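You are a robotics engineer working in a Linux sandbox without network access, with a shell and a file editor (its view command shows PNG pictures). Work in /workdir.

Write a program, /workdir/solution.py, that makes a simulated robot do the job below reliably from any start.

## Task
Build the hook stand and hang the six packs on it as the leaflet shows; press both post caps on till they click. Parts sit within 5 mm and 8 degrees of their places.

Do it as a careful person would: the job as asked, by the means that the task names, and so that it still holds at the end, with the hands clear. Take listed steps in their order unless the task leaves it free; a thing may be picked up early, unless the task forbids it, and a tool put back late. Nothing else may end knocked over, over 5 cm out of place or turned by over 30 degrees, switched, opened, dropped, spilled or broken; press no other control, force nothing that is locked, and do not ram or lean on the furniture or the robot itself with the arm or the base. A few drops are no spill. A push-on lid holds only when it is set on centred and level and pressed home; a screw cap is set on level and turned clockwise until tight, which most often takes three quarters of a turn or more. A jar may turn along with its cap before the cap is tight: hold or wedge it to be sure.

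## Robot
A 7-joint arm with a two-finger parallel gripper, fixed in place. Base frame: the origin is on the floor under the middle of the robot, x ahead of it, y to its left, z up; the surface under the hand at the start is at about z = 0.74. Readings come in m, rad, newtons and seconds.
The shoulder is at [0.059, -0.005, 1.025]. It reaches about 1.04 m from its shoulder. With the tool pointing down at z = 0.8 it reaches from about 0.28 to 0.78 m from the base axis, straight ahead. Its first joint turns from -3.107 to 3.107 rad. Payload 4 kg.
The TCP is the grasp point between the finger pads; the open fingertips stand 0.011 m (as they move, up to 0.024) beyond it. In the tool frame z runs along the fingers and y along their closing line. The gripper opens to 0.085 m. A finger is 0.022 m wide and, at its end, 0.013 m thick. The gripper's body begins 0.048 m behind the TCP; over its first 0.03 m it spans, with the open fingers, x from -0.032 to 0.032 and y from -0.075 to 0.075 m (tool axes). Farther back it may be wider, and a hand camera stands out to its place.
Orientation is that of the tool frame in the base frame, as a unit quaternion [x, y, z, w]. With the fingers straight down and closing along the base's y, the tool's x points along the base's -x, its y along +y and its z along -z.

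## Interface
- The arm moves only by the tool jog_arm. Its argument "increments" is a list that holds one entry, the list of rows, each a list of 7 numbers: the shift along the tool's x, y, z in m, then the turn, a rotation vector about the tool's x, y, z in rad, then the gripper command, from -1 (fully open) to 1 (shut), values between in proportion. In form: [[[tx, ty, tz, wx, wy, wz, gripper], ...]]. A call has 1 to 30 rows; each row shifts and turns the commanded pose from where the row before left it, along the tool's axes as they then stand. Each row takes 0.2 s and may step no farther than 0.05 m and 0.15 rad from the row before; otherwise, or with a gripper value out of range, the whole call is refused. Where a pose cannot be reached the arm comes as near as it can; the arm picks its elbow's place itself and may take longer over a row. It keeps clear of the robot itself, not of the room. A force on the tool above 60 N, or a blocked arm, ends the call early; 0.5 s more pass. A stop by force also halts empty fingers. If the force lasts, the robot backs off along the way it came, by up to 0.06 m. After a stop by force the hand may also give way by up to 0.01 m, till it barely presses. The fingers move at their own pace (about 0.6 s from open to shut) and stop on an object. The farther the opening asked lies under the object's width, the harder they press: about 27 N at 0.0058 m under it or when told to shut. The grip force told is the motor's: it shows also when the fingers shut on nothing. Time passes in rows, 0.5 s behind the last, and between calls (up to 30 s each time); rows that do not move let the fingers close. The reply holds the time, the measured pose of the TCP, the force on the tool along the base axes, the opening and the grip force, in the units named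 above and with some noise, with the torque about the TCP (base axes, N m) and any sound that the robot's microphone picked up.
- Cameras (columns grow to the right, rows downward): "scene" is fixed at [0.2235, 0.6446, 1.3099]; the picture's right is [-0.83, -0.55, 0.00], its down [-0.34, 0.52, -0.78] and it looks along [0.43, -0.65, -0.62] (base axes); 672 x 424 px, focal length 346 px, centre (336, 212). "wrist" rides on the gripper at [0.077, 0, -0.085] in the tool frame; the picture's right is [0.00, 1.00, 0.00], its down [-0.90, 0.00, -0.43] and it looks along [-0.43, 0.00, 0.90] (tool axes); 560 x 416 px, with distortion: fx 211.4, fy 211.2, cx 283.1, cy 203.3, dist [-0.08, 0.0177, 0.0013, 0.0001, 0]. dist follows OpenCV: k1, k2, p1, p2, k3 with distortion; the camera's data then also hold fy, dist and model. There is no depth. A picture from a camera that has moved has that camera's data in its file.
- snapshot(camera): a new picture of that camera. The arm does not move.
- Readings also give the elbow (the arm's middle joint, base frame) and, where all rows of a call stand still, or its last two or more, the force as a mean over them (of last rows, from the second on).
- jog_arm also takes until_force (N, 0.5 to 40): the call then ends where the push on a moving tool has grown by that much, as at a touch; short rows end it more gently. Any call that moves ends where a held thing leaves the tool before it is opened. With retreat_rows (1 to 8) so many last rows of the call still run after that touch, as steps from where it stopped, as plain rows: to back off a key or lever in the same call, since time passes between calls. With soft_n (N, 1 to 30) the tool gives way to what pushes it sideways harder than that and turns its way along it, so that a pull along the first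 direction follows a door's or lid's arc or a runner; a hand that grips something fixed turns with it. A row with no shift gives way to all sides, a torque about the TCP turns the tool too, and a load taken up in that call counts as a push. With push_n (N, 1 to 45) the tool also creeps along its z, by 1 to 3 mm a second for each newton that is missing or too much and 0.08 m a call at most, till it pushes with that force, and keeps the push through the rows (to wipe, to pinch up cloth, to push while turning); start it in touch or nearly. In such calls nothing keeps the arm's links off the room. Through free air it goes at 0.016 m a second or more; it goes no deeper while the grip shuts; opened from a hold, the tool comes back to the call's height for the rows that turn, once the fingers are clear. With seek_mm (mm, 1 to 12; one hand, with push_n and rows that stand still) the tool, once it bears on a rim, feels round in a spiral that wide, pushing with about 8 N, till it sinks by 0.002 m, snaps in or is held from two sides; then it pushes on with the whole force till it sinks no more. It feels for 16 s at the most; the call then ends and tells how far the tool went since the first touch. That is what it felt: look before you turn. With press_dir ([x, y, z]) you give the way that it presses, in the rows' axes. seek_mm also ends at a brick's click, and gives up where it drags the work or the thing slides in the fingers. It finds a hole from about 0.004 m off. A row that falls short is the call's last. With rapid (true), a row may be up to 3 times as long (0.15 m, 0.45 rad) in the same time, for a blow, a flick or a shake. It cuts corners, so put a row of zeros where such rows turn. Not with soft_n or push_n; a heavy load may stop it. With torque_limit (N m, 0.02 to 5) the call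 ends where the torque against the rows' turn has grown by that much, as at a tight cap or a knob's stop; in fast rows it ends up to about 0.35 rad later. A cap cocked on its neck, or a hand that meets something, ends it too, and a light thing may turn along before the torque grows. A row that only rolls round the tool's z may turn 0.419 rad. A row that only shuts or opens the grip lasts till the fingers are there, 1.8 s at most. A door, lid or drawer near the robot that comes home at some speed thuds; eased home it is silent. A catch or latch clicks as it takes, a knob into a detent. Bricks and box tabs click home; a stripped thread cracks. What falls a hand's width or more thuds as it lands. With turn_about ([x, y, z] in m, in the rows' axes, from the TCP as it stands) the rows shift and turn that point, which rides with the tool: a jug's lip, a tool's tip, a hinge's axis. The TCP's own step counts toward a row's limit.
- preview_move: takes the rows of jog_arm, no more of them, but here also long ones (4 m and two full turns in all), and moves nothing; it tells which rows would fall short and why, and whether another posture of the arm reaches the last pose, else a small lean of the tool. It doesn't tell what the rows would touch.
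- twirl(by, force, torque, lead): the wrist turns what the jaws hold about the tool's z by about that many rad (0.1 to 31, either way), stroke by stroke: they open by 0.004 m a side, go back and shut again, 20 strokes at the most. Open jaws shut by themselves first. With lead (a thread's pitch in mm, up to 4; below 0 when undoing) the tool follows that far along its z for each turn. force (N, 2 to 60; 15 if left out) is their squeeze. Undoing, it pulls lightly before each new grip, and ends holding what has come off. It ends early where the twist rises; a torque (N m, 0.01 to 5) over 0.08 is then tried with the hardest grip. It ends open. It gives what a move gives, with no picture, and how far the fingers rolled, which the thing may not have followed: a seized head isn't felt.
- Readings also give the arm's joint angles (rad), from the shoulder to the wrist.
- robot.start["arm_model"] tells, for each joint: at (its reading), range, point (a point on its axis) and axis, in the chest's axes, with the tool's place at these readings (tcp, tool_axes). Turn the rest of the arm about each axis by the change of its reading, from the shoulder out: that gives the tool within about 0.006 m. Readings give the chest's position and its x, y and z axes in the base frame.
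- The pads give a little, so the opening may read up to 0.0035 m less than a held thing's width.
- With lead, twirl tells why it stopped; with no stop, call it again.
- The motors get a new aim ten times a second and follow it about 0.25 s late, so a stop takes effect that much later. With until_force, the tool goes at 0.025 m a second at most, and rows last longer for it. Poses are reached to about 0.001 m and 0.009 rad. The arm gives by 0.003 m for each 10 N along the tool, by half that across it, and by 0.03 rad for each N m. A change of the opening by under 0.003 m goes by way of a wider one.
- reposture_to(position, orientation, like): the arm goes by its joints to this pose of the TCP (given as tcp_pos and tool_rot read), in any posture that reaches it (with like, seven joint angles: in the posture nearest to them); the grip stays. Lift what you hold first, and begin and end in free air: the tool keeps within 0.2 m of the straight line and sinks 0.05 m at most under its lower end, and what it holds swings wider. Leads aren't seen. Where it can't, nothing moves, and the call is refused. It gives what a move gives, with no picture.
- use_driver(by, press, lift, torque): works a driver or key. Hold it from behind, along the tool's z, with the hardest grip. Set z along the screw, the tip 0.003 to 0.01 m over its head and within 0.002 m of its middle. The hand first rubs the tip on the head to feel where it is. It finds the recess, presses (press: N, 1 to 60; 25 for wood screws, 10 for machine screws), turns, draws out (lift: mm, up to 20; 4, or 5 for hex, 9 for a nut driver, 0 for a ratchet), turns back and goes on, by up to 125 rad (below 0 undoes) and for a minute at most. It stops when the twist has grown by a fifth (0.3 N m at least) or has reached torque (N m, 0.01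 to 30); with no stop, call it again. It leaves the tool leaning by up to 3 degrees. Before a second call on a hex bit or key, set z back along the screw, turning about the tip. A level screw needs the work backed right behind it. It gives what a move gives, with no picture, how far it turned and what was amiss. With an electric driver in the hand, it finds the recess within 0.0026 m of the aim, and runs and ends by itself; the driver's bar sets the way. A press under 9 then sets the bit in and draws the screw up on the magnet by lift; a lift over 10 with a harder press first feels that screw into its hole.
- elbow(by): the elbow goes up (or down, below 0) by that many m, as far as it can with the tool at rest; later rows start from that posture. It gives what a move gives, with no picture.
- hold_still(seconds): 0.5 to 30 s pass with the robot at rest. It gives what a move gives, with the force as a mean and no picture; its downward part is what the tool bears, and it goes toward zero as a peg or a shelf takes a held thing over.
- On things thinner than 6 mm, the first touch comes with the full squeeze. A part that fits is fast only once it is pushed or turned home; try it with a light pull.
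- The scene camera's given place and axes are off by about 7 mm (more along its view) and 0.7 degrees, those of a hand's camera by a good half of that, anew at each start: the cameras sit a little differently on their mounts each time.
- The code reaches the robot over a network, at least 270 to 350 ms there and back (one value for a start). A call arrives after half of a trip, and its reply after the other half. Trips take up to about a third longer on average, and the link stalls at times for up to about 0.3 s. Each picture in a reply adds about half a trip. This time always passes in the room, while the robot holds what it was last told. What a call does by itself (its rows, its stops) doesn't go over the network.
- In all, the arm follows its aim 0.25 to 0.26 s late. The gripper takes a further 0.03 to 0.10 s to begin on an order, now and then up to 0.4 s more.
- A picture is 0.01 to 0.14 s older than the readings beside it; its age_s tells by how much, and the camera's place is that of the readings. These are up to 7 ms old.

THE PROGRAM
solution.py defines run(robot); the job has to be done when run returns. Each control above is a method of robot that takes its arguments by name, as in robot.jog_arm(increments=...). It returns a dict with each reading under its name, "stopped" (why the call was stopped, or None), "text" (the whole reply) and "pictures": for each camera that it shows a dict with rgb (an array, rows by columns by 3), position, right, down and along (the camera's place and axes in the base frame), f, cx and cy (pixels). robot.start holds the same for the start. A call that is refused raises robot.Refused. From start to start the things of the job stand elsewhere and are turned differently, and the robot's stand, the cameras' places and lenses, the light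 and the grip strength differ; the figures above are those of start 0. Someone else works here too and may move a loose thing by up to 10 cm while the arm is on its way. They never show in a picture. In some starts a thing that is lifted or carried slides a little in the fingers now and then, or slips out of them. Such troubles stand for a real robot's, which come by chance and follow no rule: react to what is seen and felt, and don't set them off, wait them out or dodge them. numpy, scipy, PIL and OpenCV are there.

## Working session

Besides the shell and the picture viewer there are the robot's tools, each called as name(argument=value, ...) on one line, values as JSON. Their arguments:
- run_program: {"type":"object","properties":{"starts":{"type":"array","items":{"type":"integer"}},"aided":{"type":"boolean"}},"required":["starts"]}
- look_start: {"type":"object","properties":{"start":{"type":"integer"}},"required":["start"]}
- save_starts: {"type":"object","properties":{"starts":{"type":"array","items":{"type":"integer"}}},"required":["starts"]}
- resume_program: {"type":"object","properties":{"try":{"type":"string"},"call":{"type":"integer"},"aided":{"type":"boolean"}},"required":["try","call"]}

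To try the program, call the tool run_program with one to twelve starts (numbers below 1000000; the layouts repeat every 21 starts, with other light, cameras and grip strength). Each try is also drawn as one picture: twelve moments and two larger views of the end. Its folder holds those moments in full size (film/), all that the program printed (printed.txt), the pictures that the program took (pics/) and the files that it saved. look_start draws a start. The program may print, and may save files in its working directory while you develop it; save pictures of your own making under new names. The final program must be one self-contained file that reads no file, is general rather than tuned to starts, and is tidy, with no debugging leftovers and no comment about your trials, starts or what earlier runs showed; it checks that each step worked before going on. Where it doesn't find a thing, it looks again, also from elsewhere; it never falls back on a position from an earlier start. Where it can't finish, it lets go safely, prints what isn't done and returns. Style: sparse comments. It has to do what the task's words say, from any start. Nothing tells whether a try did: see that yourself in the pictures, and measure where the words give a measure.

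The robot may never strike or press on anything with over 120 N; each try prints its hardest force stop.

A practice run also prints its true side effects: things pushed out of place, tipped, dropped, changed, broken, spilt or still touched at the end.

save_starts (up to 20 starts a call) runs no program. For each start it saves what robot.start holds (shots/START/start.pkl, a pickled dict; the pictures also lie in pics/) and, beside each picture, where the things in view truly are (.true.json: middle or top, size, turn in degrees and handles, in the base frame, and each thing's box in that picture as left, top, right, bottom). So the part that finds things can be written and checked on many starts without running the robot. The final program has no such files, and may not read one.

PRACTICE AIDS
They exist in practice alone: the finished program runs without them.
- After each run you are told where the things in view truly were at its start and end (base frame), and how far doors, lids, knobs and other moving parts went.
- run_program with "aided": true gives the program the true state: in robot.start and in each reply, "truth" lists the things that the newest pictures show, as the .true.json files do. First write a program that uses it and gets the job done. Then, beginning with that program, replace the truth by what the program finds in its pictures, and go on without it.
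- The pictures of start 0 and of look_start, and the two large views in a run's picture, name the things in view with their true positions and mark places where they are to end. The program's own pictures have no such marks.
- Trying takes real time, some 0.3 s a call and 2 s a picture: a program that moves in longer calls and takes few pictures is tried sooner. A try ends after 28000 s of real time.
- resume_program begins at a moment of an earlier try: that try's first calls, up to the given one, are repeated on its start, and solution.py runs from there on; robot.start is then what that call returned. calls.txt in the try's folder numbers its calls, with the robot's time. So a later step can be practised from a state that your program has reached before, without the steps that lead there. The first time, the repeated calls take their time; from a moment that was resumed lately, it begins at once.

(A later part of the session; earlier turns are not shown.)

```bash
cd /workdir; cat src/a_geom.py src/b_models.py
```

```text
"""Builds the hook stand and hangs the six packs on it as the leaflet shows."""
import functools
import itertools

import cv2
import numpy as np
from scipy import ndimage
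from scipy.sparse import csgraph
from scipy.spatial import ConvexHull
from scipy.spatial.transform import Rotation

MM = 1e-3
DEG = np.pi / 180
X, Y, Z = np.eye(3)
TABLE = 0.74


# ---------------------------------------------------------------- poses

def unit(v):
    v = np.asarray(v, float)
    return v / np.maximum(np.linalg.norm(v, axis=-1, keepdims=True), 1e-12)


def pose(p=(0, 0, 0), R=np.eye(3)):
    p, R = np.asarray(p, float), np.asarray(R, float)
    T = np.zeros(np.broadcast_shapes(p.shape[:-1], R.shape[:-2]) + (4, 4))
    T[..., :3, :3], T[..., :3, 3], T[..., 3, 3] = R, p, 1
    return T


def turn(vector):
    return Rotation.from_rotvec(vector).as_matrix()


def rot(axis, angle):
    return pose(R=turn(np.multiply.outer(angle, axis)))


def at(x=0.0, y=0.0, z=0.0):
    """A shift given in millimetres."""
    return pose(np.array([x, y, z]) * MM)


def inv(T):
    R = np.swapaxes(T[..., :3, :3], -1, -2)
    return pose(-(R @ T[..., :3, 3:])[..., 0], R)


def apply(T, points):
    points = np.asarray(points, float)
    if points.ndim == 1:
        return T[..., :3, :3] @ points + T[..., :3, 3]
    return points @ np.swapaxes(T[..., :3, :3], -1, -2) + T[..., None, :3, 3]


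def shifted(T, d):
    return pose(d) @ T


def lifted(T, mm):
    return shifted(T, Z * mm * MM)


def twist(T):
    return np.r_[T[:3, 3], Rotation.from_matrix(T[:3, :3]).as_rotvec()]


def untwist(x):
    return pose(x[..., :3], turn(x[..., 3:]))


def apart(A, B):
    x = twist(inv(A) @ B)
    return np.linalg.norm(x[:3]), np.linalg.norm(x[3:])


def heading(v):
    return np.arctan2(v[..., 1], v[..., 0])


def wrap(angle):
    return (angle + np.pi) % (2 * np.pi) - np.pi


def axes_from(z, x):
    z = unit(z)
    x = unit(x - z * (z @ x))
    return np.array([x, np.cross(z, x), z]).T


def between(A, B, n):
    """The n poses that lead evenly from A to B."""
    s = np.arange(1, n + 1)[:, None] / n
    x = twist(inv(A) @ B)
    return A @ untwist(s * x)


# ---------------------------------------------------------------- shapes (given in millimetres)

class Solid:
    """A convex piece: its faces as half-spaces, and its edges with the faces that meet there."""

    def __init__(self, corners):
        self.corners = np.asarray(corners, float).reshape(-1, 3) * MM
        hull = ConvexHull(self.corners)
        eq = hull.equations
        same = (eq[:, :3] @ eq[:, :3].T > 1 - 1e-7).argmax(1)
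        self.planes = eq[np.unique(same)]
        self.triangles, self.normals = self.corners[hull.simplices], eq[:, :3]
        self.edges = [(*self.corners[np.delete(hull.simplices[i], k)], eq[i, :3], eq[j, :3])
                      for i, row in enumerate(hull.neighbors) for k, j in enumerate(row) if same[i] < same[j]]
        self.outline = np.concatenate([np.linspace(a, b, 2 + int(np.linalg.norm(b - a) / 0.04)) for a, b, _, _ in self.edges])


def box(x, y, z):
    span = [v if isinstance(v, tuple) else (-v, v) for v in (x, y, z)]
    return Solid(list(itertools.product(*span)))


def rod(points, radii, sides=20):
    """A round piece with the given radii at the given points of its axis."""
    points = np.array(points, float)
    angle = np.arange(sides) * 2 * np.pi / sides
    ring = np.c_[np.cos(angle), np.sin(angle)] @ axes_from(points[-1] - points[0], X)[:, :2].T * 1.005
    return Solid(points[:, None] + ring * np.reshape(radii, (-1, 1, 1)))


def upright(x, y, heights, radii):
    return rod([(x, y, z) for z in heights], radii)


def slab(half, outline, x=0):
    return Solid([(x + s * half, y, z) for s in (-1, 1) for y, z in outline])


class Shape:
    """A set of solids with points along their edges and over their faces.

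    Marks are printed edges: (point, point, face normal, way out of the part's colour).
    """

    def __init__(self, solids, marks=(), step=2.5, patch=6.0, paint=None):
        self.solids = solids
        self.planes = np.concatenate([s.planes for s in solids])
        self.first = np.cumsum([0] + [len(s.planes) for s in solids[:-1]])
        self.corners = np.concatenate([s.corners for s in solids])
        self.centre = (self.corners.min(0) + self.corners.max(0)) / 2
        self.radius = np.linalg.norm(self.corners - self.centre, axis=1).max()
        if step:
            self._sample_edges(marks, step * MM)
        if patch:
            self._sample_faces(patch * MM, paint)

    def depth(self, points):
        return np.maximum.reduceat(points @ self.planes[:, :3].T + self.planes[:, 3], self.first, axis=1)

    def _sample_edges(self, marks, step):
        rows = []
        lines = [(k, *e) for k, s in enumerate(self.solids) for e in s.edges]
        for k, a, b, n, m in lines + [(-1, np.array(a) * MM, np.array(b) * MM, n, m) for a, b, n, m in marks]:
            count = max(1, round(np.linalg.norm(b - a) / step))
            rows += [np.r_[a + (b - a) * (i + 0.5) / count, unit(b - a), n, m, k] for i in range(count)]
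        rows = np.array(rows)
        depth = self.depth(rows[:, :3])
        depth[np.arange(len(rows)), rows[:, 12].astype(int)] = 1
        rows = rows[(depth.min(1) > 0.1 * MM) | (rows[:, 12] < 0)]
        self.edge, self.along, self.side_a, self.side_b = np.split(rows[:, :12], 4, axis=1)
        self.mark = rows[:, 12] < 0
        self.sharp = (self.side_a * self.side_b).sum(1) < 0.8

    def _sample_faces(self, patch, paint):
        rows = []
        for k, s in enumerate(self.solids):
            area = np.linalg.norm(np.cross(*np.swapaxes(s.triangles[:, 1:] - s.triangles[:, :1], 0, 1)), axis=1) / 2
            count = max(4, round(area.sum() / patch ** 2))
            i = np.arange(count) + 0.5
            face = np.searchsorted(np.cumsum(area), i / count * area.sum())
            u, v = np.sqrt(i * 0.7548777 % 1)[:, None], (i * 0.5698403 % 1)[:, None]
            a, b, c = np.swapaxes(s.triangles[face], 0, 1)
            p = a * (1 - u) + u * (b * (1 - v) + c * v)
            depth = self.depth(p)
            depth[:, k] = 1
            rows.append(np.c_[p, s.normals[face] * area.sum() / count][depth.min(1) > 0.1 * MM])
        self.skin, self.skin_area = np.split(np.concatenate(rows), 2, axis=1)
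        self.tint = paint(self.skin / MM, unit(self.skin_area)) if paint else np.ones(len(self.skin))

    def blocks(self, eye, points, grow=0.0, short=1.5 * MM):
        """Which of the sight lines from eye to the points pass through the shape."""
        ray = points - eye
        rate = ray @ self.planes[:, :3].T
        rate[np.abs(rate) < 1e-12] = 1e-12
        t = -(self.planes[:, :3] @ eye + self.planes[:, 3] - grow) / rate
        enter = np.maximum.reduceat(np.where(rate < 0, t, 0), self.first, axis=1)
        leave = np.minimum.reduceat(np.where(rate > 0, t, np.inf), self.first, axis=1)
        return ((enter < leave) & (enter < 1 - short / np.linalg.norm(ray, axis=1)[:, None])).any(1)


def ring_marks(centre, radius, normal, sides=16):
    R = axes_from(normal, X)
    angle = np.arange(2 * sides + 1) * np.pi / sides
    way = np.c_[np.cos(angle), np.sin(angle)] @ R[:, :2].T
    points = np.array(centre) + way * radius / np.cos(np.pi / sides)
    return [(points[i], points[i + 2], normal, -way[i + 1]) for i in range(0, 2 * sides, 2)]


POST_X, POST_Y, PLATE, SOCKET_TOP = 128, 40, 6, 46
POST_LENGTH, SHOULDER = 194, 150
NOTCH_FLOOR, CLIP_DEPTH = 24, 22
HOLE_Z, HOLE_RADIUS, ROD_RADIUS = 83, 7, 2.5
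ROD = np.array([[0, -6.4, 8], [0, -88.4, 8], [0, -100.5, 15]])

BASE = Shape([box(150, 75, (0, PLATE))] + [upright(s * POST_X, POST_Y, (PLATE, SOCKET_TOP), 15) for s in (-1, 1)],
             step=5, patch=0)
STRIP = Shape([box(135, (-69, -47), (PLATE - 0.1, PLATE))], step=5, patch=8)
POST = Shape([upright(0, 0, (0, SHOULDER), 8), upright(0, 0, (SHOULDER, POST_LENGTH - 5, POST_LENGTH), (5, 5, 3))], step=4)
BAR = Shape([box(117, 3, (0, NOTCH_FLOOR))] + [upright(s * POST_X, 0, (0, 30), 11.5) for s in (-1, 1)]
            + [Solid([(x, y, z) for y in (-3, 3) for x, z in
                      ((a, NOTCH_FLOOR), (b, NOTCH_FLOOR), (a + 2, 29), (b - 2, 29))])
               for a, b in ((-119, -91), (-69, -51), (-29, -11), (11, 29), (51, 69), (91, 119))], step=4)
CAP = Shape([upright(0, 0, (0, 16, 20), (11, 11, 7))], patch=4)
HOOK = Shape([slab(9.5, [(s * 6.4, 0), (s * 5.6, 0), (s * 3.4, 4), (s * 3.4, CLIP_DEPTH), (s * 6.4, CLIP_DEPTH)])
              for s in (-1, 1)]
             + [box(9.5, 6.4, (CLIP_DEPTH, 25)), box(9.5, 3, (25, 41)),
                rod(ROD[:2], ROD_RADIUS), rod(ROD[1:], ROD_RADIUS)], step=2, patch=4)
PACK = Shape([box(25, 10, (0, 66)), box(25, 1, (66, 98))],
             [m for s in (-1, 1) for m in ring_marks((0, s, HOLE_Z), HOLE_RADIUS, s * Y)
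              + [((-24, s * 10, z), (24, s * 10, z), s * Y, way) for z, way in ((12, Z), (42, -Z))]],
             paint=lambda p, n: 1.0 - (np.abs(n[:, 1]) > 0.9) * ((p[:, 2] < 66) | (np.hypot(p[:, 0], p[:, 2] - HOLE_Z) < HOLE_RADIUS)))
PRINT = Shape([box(25, 10, (0, 66))], step=0, patch=9, paint=lambda p, n: 0.8 * (np.abs(n[:, 1]) > 0.9))
SIGN = Shape([box(95, 2, (47, 97))] + [box((x - w, x + w), d, z) for x in (-40, 40)
                                       for w, d, z in ((10, 6.4, (0, 25)), (6, 3, (25, 47)))], step=0)
SIGN_FACE = Shape([box(95, 2, (47, 97))], [((-94, 2 * s, z), (94, 2 * s, z), s * Y, way) for s in (-1, 1) for z, way in ((83, Z), (97, -Z))],
                  step=4, patch=8, paint=lambda p, n: 1.0 - (np.abs(n[:, 1]) > 0.9) * (p[:, 2] > 83))
PLATE_FACE = Shape([box(150, (-45, 75), (0, PLATE))], step=0, patch=14)


def bulk(*solids):
    return Shape(solids, step=0, patch=0)


TRAY_FACE = Shape([box(160, 115, (0, 8))], step=8, patch=25)
TRAY = bulk(box(160, 115, (0, 8)), box((127, 133), 106, (8, 48)), *[box((x - 2, x + 2), 110, (8, 12)) for x in (-41, -68, -111, -139)])
RACK = bulk(box((-95, 145), (165, 275), (0, 12)), *[box((x - 4, x + 4), (163, 277), (8, 64)) for x in range(-75, 126, 50)])
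SHELVES = bulk(box((-75, 160), (310, 800), (0, 450)), box((-175, -75), (335, 800), (0, 300)), box((230, 450), (345, 800), (0, 300)))
NEXT_BENCH = bulk(box((-220, 700), (-1500, -830), (0, 70)))
BOARD_FACE = Shape([box(160, 100, (0, 8))], step=8, patch=25)
HOLDERS = [at(x, -62, 8) for x in (40, 120)]
BOARD = bulk(box(160, 100, (0, 8)), box(62, (2, 8), (8, 34)), *[upright(x, 70, (8, 34), 5) for x in (-128, 128)],
             *[upright(x, -62, (8, 34), 13) for x in (40, 120)])


def on_sheet(y, up, **options):
    return Shape([Solid([(0.45 * s + d, v, 0.893 * s) for v in y for s in up for d in (0, 0.5)])], **options)


PANEL = on_sheet((-168, -32), (13, 83), step=5, patch=10)
MARGIN = on_sheet((-25, 40), (5, 90), step=0, patch=14)
LEAFLET = bulk(Solid([(x, y, z) for y in (-213, 213) for x, z in ((-4, 0), (128, 270), (195, 0))]))
GROUND = bulk(box(3000, 3000, (-100, 0)))


def finger_tip(opening):
    """How far the fingertips stand beyond the TCP, in mm, at an opening in mm."""
    return np.sqrt(57.5 ** 2 - (opening / 2 - 5.7) ** 2) - 33


def link(half, a, b, r):
    angle = np.arange(8) * np.pi / 4
    return slab(half, [(y + r * np.cos(t), z + r * np.sin(t)) for y, z in (a, b) for t in angle])


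MOUNT = pose(np.array([77, 0, -84.6]) * MM, axes_from([-0.4303, 0, 0.9027], Y))


def hand_solids(opening):
    a, tip = opening / 2, finger_tip(opening)
    finger = [slab(11, [(a, tip), (a + 8, tip), (a + 13, tip - 5), (a + 13, tip - 38), (a, tip - 38)]),
              slab(14, [(a + 2, tip - 36), (a + 14, tip - 30), (a + 32, tip - 49), (a + 28, tip - 57), (a + 2, tip - 50)]),
              link(19.5, (13.2, -77.5), (a + 7.5, tip - 45), 7.5),
              link(14, (62, -89.5), (68, -39), 6.5), link(11, (30.6, -83.5), (62, -89.5), 7)]
    camera = Solid(apply(MOUNT, box(18, 22, (-28, -1)).corners) / MM)
    return (finger + [Solid(s.corners * [1, -1, 1] / MM) for s in finger]
            + [box(30, 38, (-100, -56)), rod([(0, 0, -85), (0, 0, -150)], (38, 44), 12), camera,
               box((35, 80), 22, (-135, -108)), box((40, 82), 46, (-190, -135)), box((-58, -35), 20, (-135, -95))])
```

```bash
cd /workdir; cat src/c_vision.py
```

```text
# ---------------------------------------------------------------- pictures

def soft(x, edge, width):
    return np.clip((x - edge) / width + 0.5, 0, 1)


# For each colour: a plain contrast that falls at its border, and how surely a pixel has it.
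CONTRAST = {
    'blue': lambda r, g, b: b - r,
    'green': lambda r, g, b: g - (r + r + b) / 3,
    'orange': lambda r, g, b: r - g,
    'red': lambda r, g, b: r - g,
    'yellow': lambda r, g, b: (g - b) * 0.8,
    'dark': lambda r, g, b: -(r + g) / 2,
    'wood': lambda r, g, b: (r - b) - 0.25 * r,
}
MATCH = {
    'blue': lambda r, g, b: soft((b - r) / (b + 15), 0.27, 0.2) * soft((b - g) / (b + 15), 0.15, 0.15),
    'green': lambda r, g, b: soft((g - np.maximum(r, b)) / (g + 15), 0.15, 0.16),
    'orange': lambda r, g, b: soft((r - g) / (r + 15), 0.3, 0.12) * soft((g - b) / (r + 15), 0.12, 0.08)
    * soft((r - g) / (np.abs(r - b) + 4), 0.5, 0.08),
    'blue print': lambda r, g, b: soft((b - r) / (b + 15), 0.12, 0.12),
    'green print': lambda r, g, b: soft((g - r) / (g + 15), 0.04, 0.08) * soft((g - b) / (g + 15), 0.05, 0.06),
    'orange print': lambda r, g, b: soft((r - g) / (r + 15), 0.16, 0.1) * soft((r - g) / (np.abs(r - b) + 4), 0.5, 0.08),
    'red': lambda r, g, b: soft((r - g) / (r + 15), 0.42, 0.2) * (1 - soft((g - b) / (r + 15), 0.14, 0.08)),
    'yellow': lambda r, g, b: soft((g - b) / (g + 15), 0.5, 0.12) * soft(g / (r + 1), 0.75, 0.08) * soft(r / (g + 1), 0.8, 0.1),
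    'dark': lambda r, g, b: (1 - soft(r, 95, 40)) * (1 - soft(np.abs(r - b) + np.abs(r - g), 42, 20)),
    'slate': lambda r, g, b: (1 - soft(r, 140, 40)) * (1 - soft(np.abs(r - b) + np.abs(r - g), 18, 14)),
    'wood': lambda r, g, b: soft((r - b) / (r + 10), 0.3, 0.12) * (1 - soft(np.abs((r - g) / (r + 10) - 0.21), 0.15, 0.06)),
    'paper': lambda r, g, b: soft(b / (r + 1), 0.89, 0.05) * soft(g, 95, 40),
}
VIVID = ('blue', 'green', 'orange', 'red', 'yellow')
HANDS = {}
RANDOM = np.random.default_rng(0)


def hand_shape(opening):
    key = int(round(opening))
    if key not in HANDS:
        HANDS[key] = Shape(hand_solids(key), step=0, patch=0)
    return HANDS[key]


class Lens:
    """What is learnt about a camera at this start: how it really sits, and its colour gains."""

    def __init__(self, mount=None):
        self.mount, self.fix, self.gain, self.hidden = mount, np.eye(4), np.ones(3, np.float32), {}


class Picture:
    def __init__(self, data, lens, opening=85.0):
        self.raw, self.lens, self.opening = np.ascontiguousarray(data['rgb'], np.uint8), lens, opening
        self.given = pose(data['position'], axes_from(data['along'], np.array(data['right'])))
        self.focal = np.array([data['f'], data.get('fy', data['f'])])
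        self.middle = np.array([data['cx'], data['cy']])
        self.dist = np.array(data.get('dist', np.zeros(5)), float)
        self.cache = {}

    @property
    def T(self):
        return self.given @ self.lens.fix

    @property
    def tool(self):
        return self.given @ inv(self.lens.mount)

    def layer(self, kind, colour=None):
        if (kind, colour) not in self.cache:
            rgb = self.raw * self.lens.gain
            if kind == 'match':
                rgb = cv2.GaussianBlur(rgb, (0, 0), 0.6)
            table = MATCH if kind == 'match' else CONTRAST
            self.cache[kind, colour] = table[colour](*np.moveaxis(rgb, 2, 0)).astype(np.float32) if colour else rgb
        return self.cache[kind, colour]

    def chrome(self):
        """Bare metal mirrors the ceiling, so it shows as narrow streaks that are bluer than the bench."""
        r, g, b = np.moveaxis(cv2.GaussianBlur(self.raw * self.lens.gain, (0, 0), 0.7), 2, 0)
        blue = (b + 8) / (0.6 * r + 0.4 * g + 8)
        width = int(np.clip(self.focal[0] * 0.011 / (self.T[2, 3] - TABLE), 4, 20)) * 2 + 1
        around, dim = (cv2.morphologyEx(v, cv2.MORPH_OPEN, np.ones((width, width), np.uint8)) for v in (blue, g))
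        on_bench = soft(blue - around, 0.03 + 0.3 * np.maximum(0.86 - around, 0), 0.04) * soft(blue, 0.72, 0.1)
        return np.maximum(on_bench * soft(g, 95, 30), soft(g / (dim + 10), 1.45, 0.3) * soft(blue, 0.92, 0.06) * soft(g, 85, 30))

    def evidence(self, colour):
        """From 1 where a pixel has the colour to -1 where it has not; 0 where something may stand in front."""
        if colour not in self.cache:
            match = self.chrome() if colour == 'chrome' else self.layer('match', colour)
            own = colour.split()[0]
            if own != colour:
                width = int(np.clip(self.focal[0] * 0.012 / (self.T[2, 3] - TABLE - 0.03), 3, 30)) * 2 + 1
                match = cv2.morphologyEx(match, cv2.MORPH_CLOSE, np.ones((width, width), np.uint8))
                match = np.maximum(match, 0.4 * self.layer('match', 'paper'))
            front = np.maximum.reduce([self.layer('match', c) for c in VIVID + ('dark',) * (own in ('wood', 'paper')) if c != own])
            front = cv2.dilate(front, np.ones((3, 3))) * (1 - match * (colour in VIVID))
            self.cache[colour] = (2 * match - 1) * self.clear * (1 - front)
        return self.cache[colour]

    def pixels(self, points):
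        T = self.T
        return self.project(*np.moveaxis((points - T[:3, 3]) @ T[:3, :3], -1, 0))

    def project(self, x, y, z):
        scale = 1 / np.maximum(z, 1e-3)
        x, y = x * scale, y * scale
        rr = np.minimum(x * x + y * y, 9)
        k1, k2, p1, p2, k3, fx, fy, cx, cy = np.r_[self.dist, self.focal, self.middle].tolist()
        gain = 1 + rr * (k1 + rr * (k2 + rr * k3)) + 2 * (p1 * y + p2 * x)
        uv = np.stack([(x * gain + p2 * rr) * fx + cx, (y * gain + p1 * rr) * fy + cy], -1)
        uv[rr >= 9] = -1e4
        return uv

    def rays(self, uv):
        flat = cv2.undistortPointsIter((np.reshape(uv, (-1, 1, 2)) - self.middle) / self.focal, np.eye(3), self.dist,
                                       None, None, (3, 20, 1e-8))[:, 0]
        return unit(np.c_[flat, np.ones(len(flat))])

    @staticmethod
    def sample(image, uv, outside=0.0):
        flat = uv.reshape(-1, 2).astype(np.float32)
        grid = np.resize(flat, (-(-len(flat) // 1024), 1024, 2))
        out = cv2.remap(image, grid, None, cv2.INTER_LINEAR, borderValue=(outside,) * 3)
        return out.reshape((-1,) + image.shape[2:])[:len(flat)].reshape(uv.shape[:-1] + image.shape[2:])

    @property
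    def clear(self):
        """1 where the hand does not hide the room."""
        key = round(self.opening / 2) * 2
        if key not in self.lens.hidden:
            h, w = self.raw.shape[:2]
            free = np.ones((h // 4, w // 4), np.float32)
            if self.lens.mount is not None:
                uv = np.mgrid[:h // 4, :w // 4][::-1].reshape(2, -1).T * 4 + 1.5
                eye = self.lens.mount @ self.lens.fix
                fingers = Shape(hand_shape(key).solids[:12], step=0, patch=0)
                free[:] = ~fingers.blocks(eye[:3, 3], apply(eye, self.rays(uv)), 2.5 * MM).reshape(free.shape)
            self.lens.hidden[key] = cv2.resize(free, (w, h))
        return self.lens.hidden[key]

    def in_frame(self, uv, border=3):
        h, w = self.raw.shape[:2]
        return (uv[..., 0] > border) & (uv[..., 0] < w - 1 - border) & (uv[..., 1] > border) & (uv[..., 1] < h - 1 - border)

    def hides(self, points, others=()):
        eye, hidden = self.T[:3, 3], np.zeros(len(points), bool)
        if self.lens.mount is not None:
            back = inv(self.tool)
            fingers = hand_shape(self.opening)
            hidden = fingers.blocks(apply(back, eye + 0.01 * self.T[:3, 2]), apply(back, points), 1 * MM, 0)
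        for shape, T in others:
            back = inv(T)
            hidden |= shape.blocks(apply(back, eye), apply(back, points), 1 * MM, 3 * MM)
        return hidden


# ---------------------------------------------------------------- fitting shapes to pictures

def edge_profiles(shape, colour, T, pic, steps, others):
    """The shape's visible edge points, how each shifts across its edge in the picture as it moves, and
    how strong an edge the picture has at the given pixel offsets from it."""
    colour = colour if colour in CONTRAST else None
    eye = apply(inv(T), pic.T[:3, 3])
    sight = shape.edge - eye
    front_a, front_b = (shape.side_a * sight).sum(1) < 0, (shape.side_b * sight).sum(1) < 0
    rim = (front_a != front_b) & ~shape.mark
    crease = front_a & front_b & shape.sharp & ~shape.mark & (colour is None)
    keep = np.nonzero(rim | crease | shape.mark & ((shape.side_a * unit(sight)).sum(1) < -0.2))[0]
    keep = keep[pic.in_frame(pic.pixels(apply(T, shape.edge[keep])))]
    across = np.cross(unit(sight[keep]), shape.along[keep])
    wide = np.linalg.norm(across, axis=1) > 0.25
    keep, across = keep[wide], unit(across[wide])
    out = np.where(shape.mark[keep, None], shape.side_b[keep], shape.side_a[keep] + shape.side_b[keep])
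    across *= np.sign((across * out).sum(1))[:, None]
    local = shape.edge[keep]
    seen = ~shape.blocks(eye, local, -0.1 * MM) & ~pic.hides(apply(T, local), others)
    if colour:
        seen &= shape.mark[keep] | ~shape.blocks(eye, local + across * 1.5 * MM, short=-1)
    points, keep, across = apply(T, local[seen]), keep[seen], across[seen] @ T[:3, :3].T
    if not len(points):
        return points, points, np.zeros((0, len(steps)), np.float32)
    uv = pic.pixels(points)
    slope = np.stack([pic.pixels(points + d * 1e-5) - uv for d in np.eye(3)], -1) / 1e-5
    tangent = unit(np.einsum('nij,nj->ni', slope, shape.along[keep] @ T[:3, :3].T))
    normal = tangent[:, ::-1] * [1, -1]
    normal *= np.sign(np.einsum('ni,nij,nj->n', normal, slope, across))[:, None]
    spots = uv[:, None] + steps[:, None] * normal[:, None]
    profile = sum(pic.sample(pic.layer('contrast', colour), spots + side * tangent[:, None]) for side in (-1, 0, 1)) / 3
    rise = ndimage.gaussian_filter1d(profile, 1.2, axis=1, order=1, mode='nearest') * 2
    response = np.maximum(-rise, 0) if colour else np.sqrt((rise ** 2).mean(2))
    return points, np.einsum('ni,nij->nj', normal, slope), response * pic.in_frame(spots, 2)


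def pixel_steps(span):
    return np.arange(-np.ceil(span) - 2, np.ceil(span) + 2.1, 0.5, dtype=np.float32)


def edge_matches(shape, colour, T, pic, span, others=()):
    """Like edge_profiles, but gives the offset and the firmness of the best edge within span pixels."""
    steps = pixel_steps(span)
    points, slope, response = edge_profiles(shape, colour, T, pic, steps, others)
    before, here, after, steps = response[:, :-2], response[:, 1:-1], response[:, 2:], steps[1:-1]
    peak = (here >= before) & (here > after) & (np.abs(steps) <= span)
    merit = (peak * here) ** (1.0 if colour in CONTRAST else 0.5) * np.exp(-(steps / span) ** 2)
    i, k = np.arange(len(points)), merit.argmax(1)
    a, b, c = before[i, k], here[i, k], after[i, k]
    offset = steps[k] + 0.25 * np.clip((a - c) / np.minimum(a - 2 * b + c, -1e-6), -1, 1)
    return points, slope, offset, soft(b, 4, 5) * (merit[i, k] > 0)


def motion_rows(points, slope, T):
    g, p = slope @ T[:3, :3], apply(inv(T), points)
    return np.c_[g, np.cross(p, g)]


def robust_step(J, offset, weight, span, stiffness, pull, stops=None):
    """The motion that best explains the offsets; stops are rows and gaps that may not fall below zero."""
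    x, scale, pressed = np.zeros(J.shape[1]), span, False
    rows, gaps = stops or (np.zeros((0, len(x))), np.zeros(0))
    for _ in range(5):
        w = weight / (1 + ((offset - J @ x) / scale) ** 2) ** 2
        pressed = pressed | (gaps + rows @ x < -0.3 * MM)
        firm = rows.T * pressed * 3e8 / max(pressed.sum(), 1)
        x = np.linalg.solve((J.T * w) @ J + firm @ rows + np.diag(stiffness), (J.T * w) @ offset - firm @ gaps + pull)
        scale = max(scale * 0.7, 0.7)
    return x


def best_overlay(J, response, steps, sigma, stops):
    """The motion, of about sigma at most, that lays the edge points best on the picture's edges."""
    merit = (response / (response + 5)).astype(np.float32)
    first = np.arange(len(J))[:, None] * len(steps)
    J, rows, gaps = (J * sigma * 2).astype(np.float32), stops[0] * sigma, stops[1][:, None]
    found = []
    for _ in range(3):
        mean, spread = np.zeros(6), np.eye(6)
        for blur in np.geomspace(steps[-1] / 3, 0.5, 9):
            eased = cv2.GaussianBlur(cv2.dilate(merit, np.ones((1, 2 * int(blur) + 1))), (0, 1), 1.5 * blur)
            x = RANDOM.multivariate_normal(mean, spread, 200, method='cholesky').T
            k = np.clip(J @ x.astype(np.float32) + len(steps) / 2, 0, len(steps) - 1).astype(np.intp)
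            score = eased.take(first + k).mean(0) - 0.004 * (x ** 2).sum(0) - 25 * np.maximum(-gaps - rows @ x, 0).max(0, initial=0)
            best = x[:, np.argsort(-score)[:20]]
            mean, spread = best.mean(1), 0.85 * np.cov(best) + 0.2 * spread
        found.append((score.max(), mean * sigma))
    return max(found, key=lambda f: f[0])[1]


def fit(looks, T, pics, loose, frame=None, others=(), ground=None, reach=0):
    """Refines the pose T by the edges in the pictures; gives it and the share of its edges that were found.

    loose says in mm and degrees, along the axes of frame, how far the pose may well be off. With reach, a search
    over that many pixels comes first. ground gives the points of a pose that may not sink and their room below.
    """
    start, frame = T, T if frame is None else frame
    rel, sigma = inv(T) @ frame, np.array(loose) * np.repeat([MM, DEG], 3)
    for k, span in enumerate([reach] * bool(reach) + [3, 2, 2]):
        F, wide = T @ rel, reach and k == 0
        found = [edge_profiles(shape, colour, T, pic, pixel_steps(span), others) if wide else
                 edge_matches(shape, colour, T, pic, span, others) for shape, colour in looks for pic in pics]
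        if sum(len(f[0]) for f in found) < 8:
            return start, 0.0
        points, slope, *seen = (np.concatenate(f) for f in zip(*found))
        feet, gaps = ground(T) if ground else (np.zeros((0, 3)), np.zeros(0))
        J, stops = motion_rows(points, slope, F), (motion_rows(feet, np.tile(Z, (len(feet), 1)), F), gaps)
        if wide:
            some = slice(None, None, len(J) // 500 + 1)
            x = best_overlay(J[some], seen[0][some], pixel_steps(span), sigma, stops)
        else:
            x = robust_step(J, *seen, span * 0.6, 6 / sigma ** 2, 6 / sigma ** 2 * twist(inv(F) @ frame), stops)
        T = F @ untwist(x) @ inv(rel)
    return T, float(np.mean(seen[1] * np.exp(-(seen[0] - J @ x) ** 2)))


def calibrate(lens, things, pics):
    """Finds how the hand camera sits, from things that lie flat on the table, seen from many sides."""
    poses = [T for _, T in things]
    for span in (8, 6, 4, 3, 2, 2, 2):
        blocks, offsets, weights = [], [], []
        for k, (looks, _) in enumerate(things):
            for (shape, colour), pic in itertools.product(looks, pics):
                points, slope, offset, firmness = edge_matches(shape, colour, poses[k], pic, span)
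                J = np.zeros((len(points), 6 + 6 * len(things)))
                J[:, :6] = -motion_rows(points, slope, pic.T)
                J[:, 6 + 6 * k:12 + 6 * k] = motion_rows(points, slope, poses[k])
                blocks.append(J), offsets.append(offset), weights.append(firmness)
        stiff = 6 / np.r_[[3 * MM] * 3, [0.4 * DEG] * 3, [1, 1, 0.5 * MM, 0.1 * DEG, 0.1 * DEG, 1] * len(things)] ** 2
        error = np.concatenate([twist(inv(lens.fix))] + [
            twist(inv(T) @ pose([*T[:2, 3], TABLE]) @ rot(Z, heading(T[:3, 0]))) for T in poses])
        x = robust_step(*map(np.concatenate, (blocks, offsets, weights)), span * 0.6, stiff, stiff * error)
        lens.fix = lens.fix @ untwist(x[:6])
        poses = [T @ untwist(d) for T, d in zip(poses, x[6:].reshape(-1, 6))]
    lens.hidden.clear()
    return poses


def balance(lens, pics, points, floor=0.0):
    """Sets the camera's colour gains so that the bench at the points comes out in its usual beige.

    floor is the share of the points that may show the darker floor instead.
    """
    rgb = []
    for pic in pics:
        uv = pic.pixels(points)
        seen = pic.in_frame(uv) & (pic.sample(pic.clear, uv) > 0.99)
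        rgb.append(pic.sample(cv2.blur(pic.raw.astype(np.float32), (3, 3)), uv)[seen])
    rgb = np.concatenate(rgb) + 1
    hue = np.log(rgb[:, [0, 2]] / rgb[:, [1]])
    plain = (np.abs(hue - [0.1, -0.1]) < 0.25).all(1) & (rgb.max(1) < 250) & (rgb.min(1) > 55)
    if plain.sum() < 50:
        return
    plain &= rgb[:, 1] >= np.quantile(rgb[plain, 1], floor)
    rgb, hue = rgb[plain], hue[plain]
    counts, reds, blues = np.histogram2d(*hue.T, 50, ((-0.15, 0.35), (-0.35, 0.15)))
    counts = ndimage.gaussian_filter(counts, 1.5) * np.exp(-((blues[:-1] + 0.17) / 0.17) ** 2)
    i, j = np.unravel_index(counts.argmax(), counts.shape)
    bench = np.linalg.norm(hue - [reds[i] + 0.005, blues[j] + 0.005], axis=1) < 0.035
    lens.gain = (np.array([190, 180, 160]) / np.median(rgb[bench], 0)).astype(np.float32)
    for pic in pics:
        pic.cache.clear()
```

```bash
cd /workdir; cat src/c_x_find.py
```

```text
# ---------------------------------------------------------------- finding things

def tilted(axis, *degrees):
    return [rot(axis, d * DEG) for d in degrees]


class Kind:
    """A sort of thing: its body, its outlines and coloured areas, and the ways in which it may rest."""

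    def __init__(self, name, body, edges, areas=None, rests=(np.eye(4),), twins=(), turns=24, flat=False, spots=None):
        self.name, self.body, self.edges, self.rests, self.flat = name, body, edges, rests, flat
        self.twins = [np.eye(4), *twins]
        self.areas = []
        for shape, colour in areas or edges:
            shown = np.nonzero(shape.tint > 0)[0]
            some = shown[::len(shown) // 130 + 1]
            self.areas.append((shape.skin[some], shape.skin_area[some] * shape.tint[some, None] * len(shown) / len(some), colour))
        self.resting = self._resting(rests, turns)
        arms = np.linalg.norm(np.cross((body.corners - body.centre)[:, None], np.eye(3)), axis=2).max(0)
        size = np.ptp(body.corners, axis=0)
        self.length = np.eye(3)[size.argmax()] * (size.max() > 1.8 * np.median(size))
        self.loose = (8, 8, 0.1, 0.02, 0.02, 3) if flat else (4, 4, 4, *np.clip(6 * MM / arms / DEG, 2, 12))
        self.spots = self.areas[0][0][::len(self.areas[0][0]) // 20 + 1] if spots is None else np.array(spots) * MM

    def aligned(self, T, like):
        """Of the poses that look the same as T, the one nearest to like."""
        if len(self.twins) > 2:
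            return pose(T[:3, 3], axes_from(T[:3, 2], like[:3, 0]))
        return min((T @ twin for twin in self.twins), key=lambda A: apart(A, like)[1])

    def off(self, T, goal):
        """How far the middle of the thing at T is from the goal, and how far it is turned."""
        middle = pose(self.body.centre)
        return apart(self.aligned(T, goal) @ middle, goal @ middle)

    def overlaps(self, A, B):
        return np.mean(self.body.depth(apply(inv(B) @ A, shape_cloud(self.body).points.reshape(-1, 3))).min(1) < 2 * MM) > 0.25

    def _resting(self, rests, turns):
        poses, ways = [], []
        for (way, rest), lift in itertools.product(enumerate(rests), (0,) if self.flat else (0, 8 * MM)):
            alike = sum(abs((rest @ twin @ inv(rest))[2, 2] - 1) < 1e-6 for twin in self.twins)
            for k in range(-(-turns // alike)):
                T = rot(Z, k * 2 * np.pi / turns) @ rest @ pose(-self.body.centre)
                T[2, 3] += lift - apply(T, self.body.corners)[:, 2].min()
                poses.append(T), ways.append(way)
        return np.array(poses), np.array(ways)


HALF_TURN = [rot(Z, np.pi)]
ROUND = tilted(Z, *range(15, 360, 15))
KINDS = {kind.name: kind for kind in [
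    Kind('base', BASE, [(BASE, 'dark'), (STRIP, 'yellow')], [(STRIP, 'yellow'), (PLATE_FACE, 'slate')], turns=48, flat=True),
    Kind('tray', TRAY, [(TRAY_FACE, 'wood')], twins=HALF_TURN, flat=True),
    Kind('board', BOARD, [(BOARD_FACE, 'wood')], twins=HALF_TURN, flat=True),
    Kind('leaflet', LEAFLET, [(PANEL, 'dark')], [(PANEL, 'dark'), (MARGIN, 'paper')], flat=True),
    Kind('post', POST, [(POST, 'chrome')], rests=tilted(X, 0, 90), twins=ROUND, turns=48,
         spots=[(0, 0, z) for z in range(5, 190, 12)]),
    Kind('bar', BAR, [(BAR, 'dark')], rests=tilted(X, 0, 90, 180), twins=HALF_TURN, turns=72,
         spots=[(x, 0, z) for x in np.linspace(-128, 128, 11) for z in (8, 20)]),
    Kind('cap', CAP, [(CAP, 'red')], rests=tilted(X, 0, 90, 180), twins=ROUND, turns=8),
    Kind('hook', HOOK, [(HOOK, 'chrome')], rests=[rot(X, 0.06)] + tilted(Y, 90, -90), turns=48,
         spots=[ROD[0] + s * (ROD[1] - ROD[0]) for s in np.linspace(0.1, 1, 11)] + [(ROD[1] + ROD[2]) / 2]
         + [(x, 0, z) for x in (-5, 5) for z in (22, 36)]),
    Kind('sign', SIGN, [(SIGN_FACE, 'yellow')], None, tilted(X, 0, 90), HALF_TURN, 36),
    *[Kind(colour, PACK, [(PACK, colour)], [(PACK, colour), (PRINT, colour + ' print')],
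           tilted(X, 0, 25, 50, 85) + tilted(Y, 90), HALF_TURN, 16)
      for colour in ('blue', 'orange', 'green')]]}


class Judge:
    """Marks poses of a kind by how well its colours fill its outline in the pictures; about 1 at best."""

    def __init__(self, kind, pics, others, floors=()):
        self.kind, self.pics, self.others, self.floors = kind, pics, others, floors
        self.images = {}

    def image(self, pic, colour):
        if (pic, colour) not in self.images:
            self.images[pic, colour] = pic.evidence(colour) * blank_out(pic, self.others)
        return self.images[pic, colour]

    def cover(self, poses, pics):
        score, whole, centre = np.zeros(len(poses)), 0.0, self.kind.body.centre
        for (points, areas, colour), pic in itertools.product(self.kind.areas, pics):
            rel = inv(pic.T) @ poses
            eye = inv(rel)[:, :3, 3] - centre
            shown = np.maximum(eye @ areas.T - (areas * (points - centre)).sum(1), 0) / (eye ** 2).sum(1, keepdims=True)
            uv = pic.project(*np.swapaxes(rel[:, :3].astype(np.float32) @ np.c_[points, np.ones(len(points))].T.astype(np.float32), 0, 1))
            score += (shown * pic.sample(self.image(pic, colour), uv)).sum(1)
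            whole += shown[0] @ (0.05 + pic.sample(np.abs(self.image(pic, colour)), uv[0]))
        return score / whole

    def polish(self, T, pics, spread=1.0):
        """Jiggles the pose T towards the best cover."""
        body, loose = self.kind.body, not self.kind.flat
        shift, spin = max(6 * MM, 0.09 * body.radius), np.clip(0.012 / body.radius, 0.08, 0.22)
        sigma = np.array([shift, shift, 5 * MM * loose, spin * loose, spin * loose, spin]) * spread
        T = T @ pose(body.centre)
        for _ in range(7):
            x = RANDOM.normal(size=(80, 6)) * sigma
            x[0] = 0
            poses = pose(T[:3, 3] + x[:, :3], turn(x[:, 3:]) @ T[:3, :3]) @ pose(-body.centre)
            sunk = np.maximum(TABLE - 1 * MM - (poses[:, 2, :3] @ body.corners.T).min(1) - poses[:, 2, 3], 0)
            poses[:, 2, 3] += sunk
            x[:, 2] += sunk
            best = x[np.argsort(-self.cover(poses, pics))[:8]]
            step = best.mean(0)
            T = pose(T[:3, 3] + step[:3], turn(step[3:]) @ T[:3, :3])
            sigma = (0.35 * sigma + 0.5 * np.sqrt(best.var(0) + 0.5 * step ** 2)) * (sigma > 0)
        return T @ pose(-body.centre)

    def ground(self, T):
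        """The low corners of the thing at T, and how far they are above what lies under them."""
        points = apply(T, self.kind.body.corners)
        gaps = points[:, 2] - TABLE
        for shape, F in self.floors:
            gaps = np.minimum(gaps, (np.abs(apply(inv(F), points)) - shape.solids[0].corners.max(0)).max(1))
        return points[gaps < 15 * MM], gaps[gaps < 15 * MM]

    def fit(self, T, pics, reach=0, loose=None, pivot=None):
        kind = self.kind
        frame = T @ pose(kind.body.centre if pivot is None else pivot)
        return fit(kind.edges, T, pics, loose or kind.loose, frame, self.others, None if kind.flat else self.ground, reach)

    def mark(self, T, share, pics):
        """From 0 to 1. A standing post mirrors the bench, so its colour tells nothing; few things lie upside down."""
        if not share or self.kind.name == 'post' and T[2, 2] > 0.9:
            return 0.7 * share
        return share * soft(self.cover(T[None], pics)[0], 0.2, 1.1) * (0.85 if T[2, 2] < -0.7 else 1)

    def trim(self, T, pics, **options):
        """The pose that the edges give near T, and its mark."""
        found = [self.fit(T, pics, reach, **options) for reach in (0, 10)]
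        return max(((T, self.mark(T, share, pics)) for T, share in found), key=lambda f: f[1])

    def near(self, point, yaw=np.eye(4), ways=3):
        """The best pose of a thing that rests about point in whatever way, and its mark."""
        pics = facing(self.pics, point * [1, 1, 0] + Z * (TABLE + 0.02), 5)
        if not pics:
            return pose(point), 0.0
        poses, rests = self.kind.resting
        shifts = np.r_[[0 * X], rot(Z, np.arange(6) * np.pi / 3)[:, :3, 0], 2 * rot(Z, np.arange(6) * np.pi / 3 + 0.5)[:, :3, 0]]
        shifts = shifts[:max(1, 2000 // len(poses))] * 0.16 * self.kind.body.radius
        poses = pose((shifts + [*point[:2], TABLE])[:, None]) @ yaw @ poses
        poses, rests = poses.reshape(-1, 4, 4), np.tile(rests, len(shifts))
        cover = self.cover(poses, pics)
        if cover.max() < -0.25:
            return poses[0], 0.0
        order = np.argsort(-cover)
        firsts = order[np.sort(np.unique(rests[order], return_index=True)[1])[:ways]]
        poses = np.array([self.polish(T, pics) for T in poses[firsts[cover[firsts] >= cover.max() - 0.25]]])
        cover = self.cover(poses, pics)
        return max((self.trim(T, pics) for T in poses[cover >= cover.max() - 0.12]), key=lambda found: found[1])

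    def spots(self, area, count):
        """Places in the area where the kind's colour shows, the likeliest first."""
        kind = self.kind
        images = [self.image(pic, kind.areas[0][2]) for pic in self.pics]
        levels, rim = {}, int(kind.body.radius / area.cell) + 2
        best = np.full(area.size, -np.inf, np.float32)
        for T in kind.resting[0]:
            total = np.zeros(area.size, np.float32)
            for x, y, z in apply(T, kind.spots):
                h, i, j = np.abs(HEIGHTS - z).argmin(), rim + round(x / area.cell), rim + round(y / area.cell)
                if h not in levels:
                    levels[h] = np.pad(cv2.GaussianBlur(area.level(HEIGHTS[h], self.pics, images), (0, 0), 0.7), rim,
                                       constant_values=-0.5)
                total += levels[h][i:i + area.size[0], j:j + area.size[1]]
            np.maximum(best, total / len(kind.spots), out=best)
        best = cv2.GaussianBlur(best, (0, 0), 0.06 * kind.body.radius / area.cell) if kind.areas[0][2] != 'chrome' else best
        reach = int(np.clip(kind.body.radius * 0.4, 0.01, 0.03) / area.cell)
        peaks = np.argwhere((best == ndimage.maximum_filter(best, 2 * reach + 1)) & (best > -0.65))
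        return [area.point(i, j) for i, j in peaks[np.argsort(-best[tuple(peaks.T)])[:count]]]

    def search(self, area, tries):
        """Things of the kind in the area as (pose, mark), the surest first."""
        found = [self.near(point, pose(R=area.F[:3, :3])) for point in self.spots(area, tries)]
        kept = []
        for T, mark in sorted(found, key=lambda f: -f[1]):
            if area.holds(apply(T, self.kind.body.centre)) and not any(self.kind.overlaps(T, other) for other, _ in kept):
                kept.append((T, mark))
        return kept


def blank_out(pic, things):
    """0 where the things (shape, pose) show in the picture, 1 elsewhere."""
    mask = np.ones(pic.raw.shape[:2], np.float32)
    for shape, T in things:
        for solid in shape.solids:
            uv = pic.pixels(apply(T, solid.outline))
            uv = uv[np.abs(uv).max(1) < 2000]
            if len(uv) > 2:
                outline = cv2.convexHull(uv.round().astype(np.int32))
                cv2.fillConvexPoly(mask, outline, 0)
                cv2.polylines(mask, [outline], True, 0, 2)
    return mask


class Area:
    """A rectangle of the bench, x by y in the frame F, as a grid of cells."""

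    def __init__(self, F, x, y, cell=3 * MM):
        self.F, self.cell, (self.corner, self.far) = F, cell, np.array([x, y]).T
        self.size = tuple(int(np.ceil((b - a) / cell / 8)) * 8 for a, b in (x, y))

    def holds(self, point):
        p = apply(inv(self.F), point)[:2]
        return bool(((p > self.corner) & (p < self.far)).all())

    def point(self, i, j, height=0.0):
        x, y, z = np.broadcast_arrays(self.corner[0] + i * self.cell, self.corner[1] + j * self.cell, height)
        p = np.stack([x, y, z], -1)
        return p @ self.F[:3, :3].T + [*self.F[:2, 3], TABLE]

    def points(self, every):
        return self.point(*np.mgrid[:self.size[0]:every, :self.size[1]:every].reshape(2, -1))

    def level(self, height, pics, images):
        """The mean of what the images show at that height over each cell; near pictures count more."""
        total, weight = 0.0, 0.5
        coarse = self.point(*np.mgrid[-4.5:self.size[0] + 4:8, -4.5:self.size[1] + 4:8], height)
        for pic, image in zip(pics, images):
            near = 1 / np.linalg.norm(coarse - pic.T[:3, 3], axis=2, keepdims=True)
            maps = cv2.resize(np.dstack([pic.pixels(coarse), near]).astype(np.float32), None, fx=8, fy=8)[8:-8, 8:-8]
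            uv = np.ascontiguousarray(maps[..., :2])
            total = total + maps[..., 2] * cv2.remap(image, uv, None, cv2.INTER_LINEAR)
            weight = weight + maps[..., 2] * cv2.remap(pic.clear, uv, None, cv2.INTER_LINEAR)
        return total / weight


HEIGHTS = np.array([4, 9, 14, 20, 27, 36, 47, 60, 75, 92, 120, 160, 210]) * MM


def facing(pics, point, count):
    """The nearest few pictures that show the point."""
    around = point + 0.03 * np.array([0 * X, X, -X, Y, -Y, Z, 2 * Z])
    worth = [pic.sample(pic.clear, pic.pixels(around)).mean() ** 2 / np.linalg.norm(pic.T[:3, 3] - point) for pic in pics]
    return [pics[k] for k in np.argsort(worth)[::-1][:count] if worth[k] > 0.3]
```

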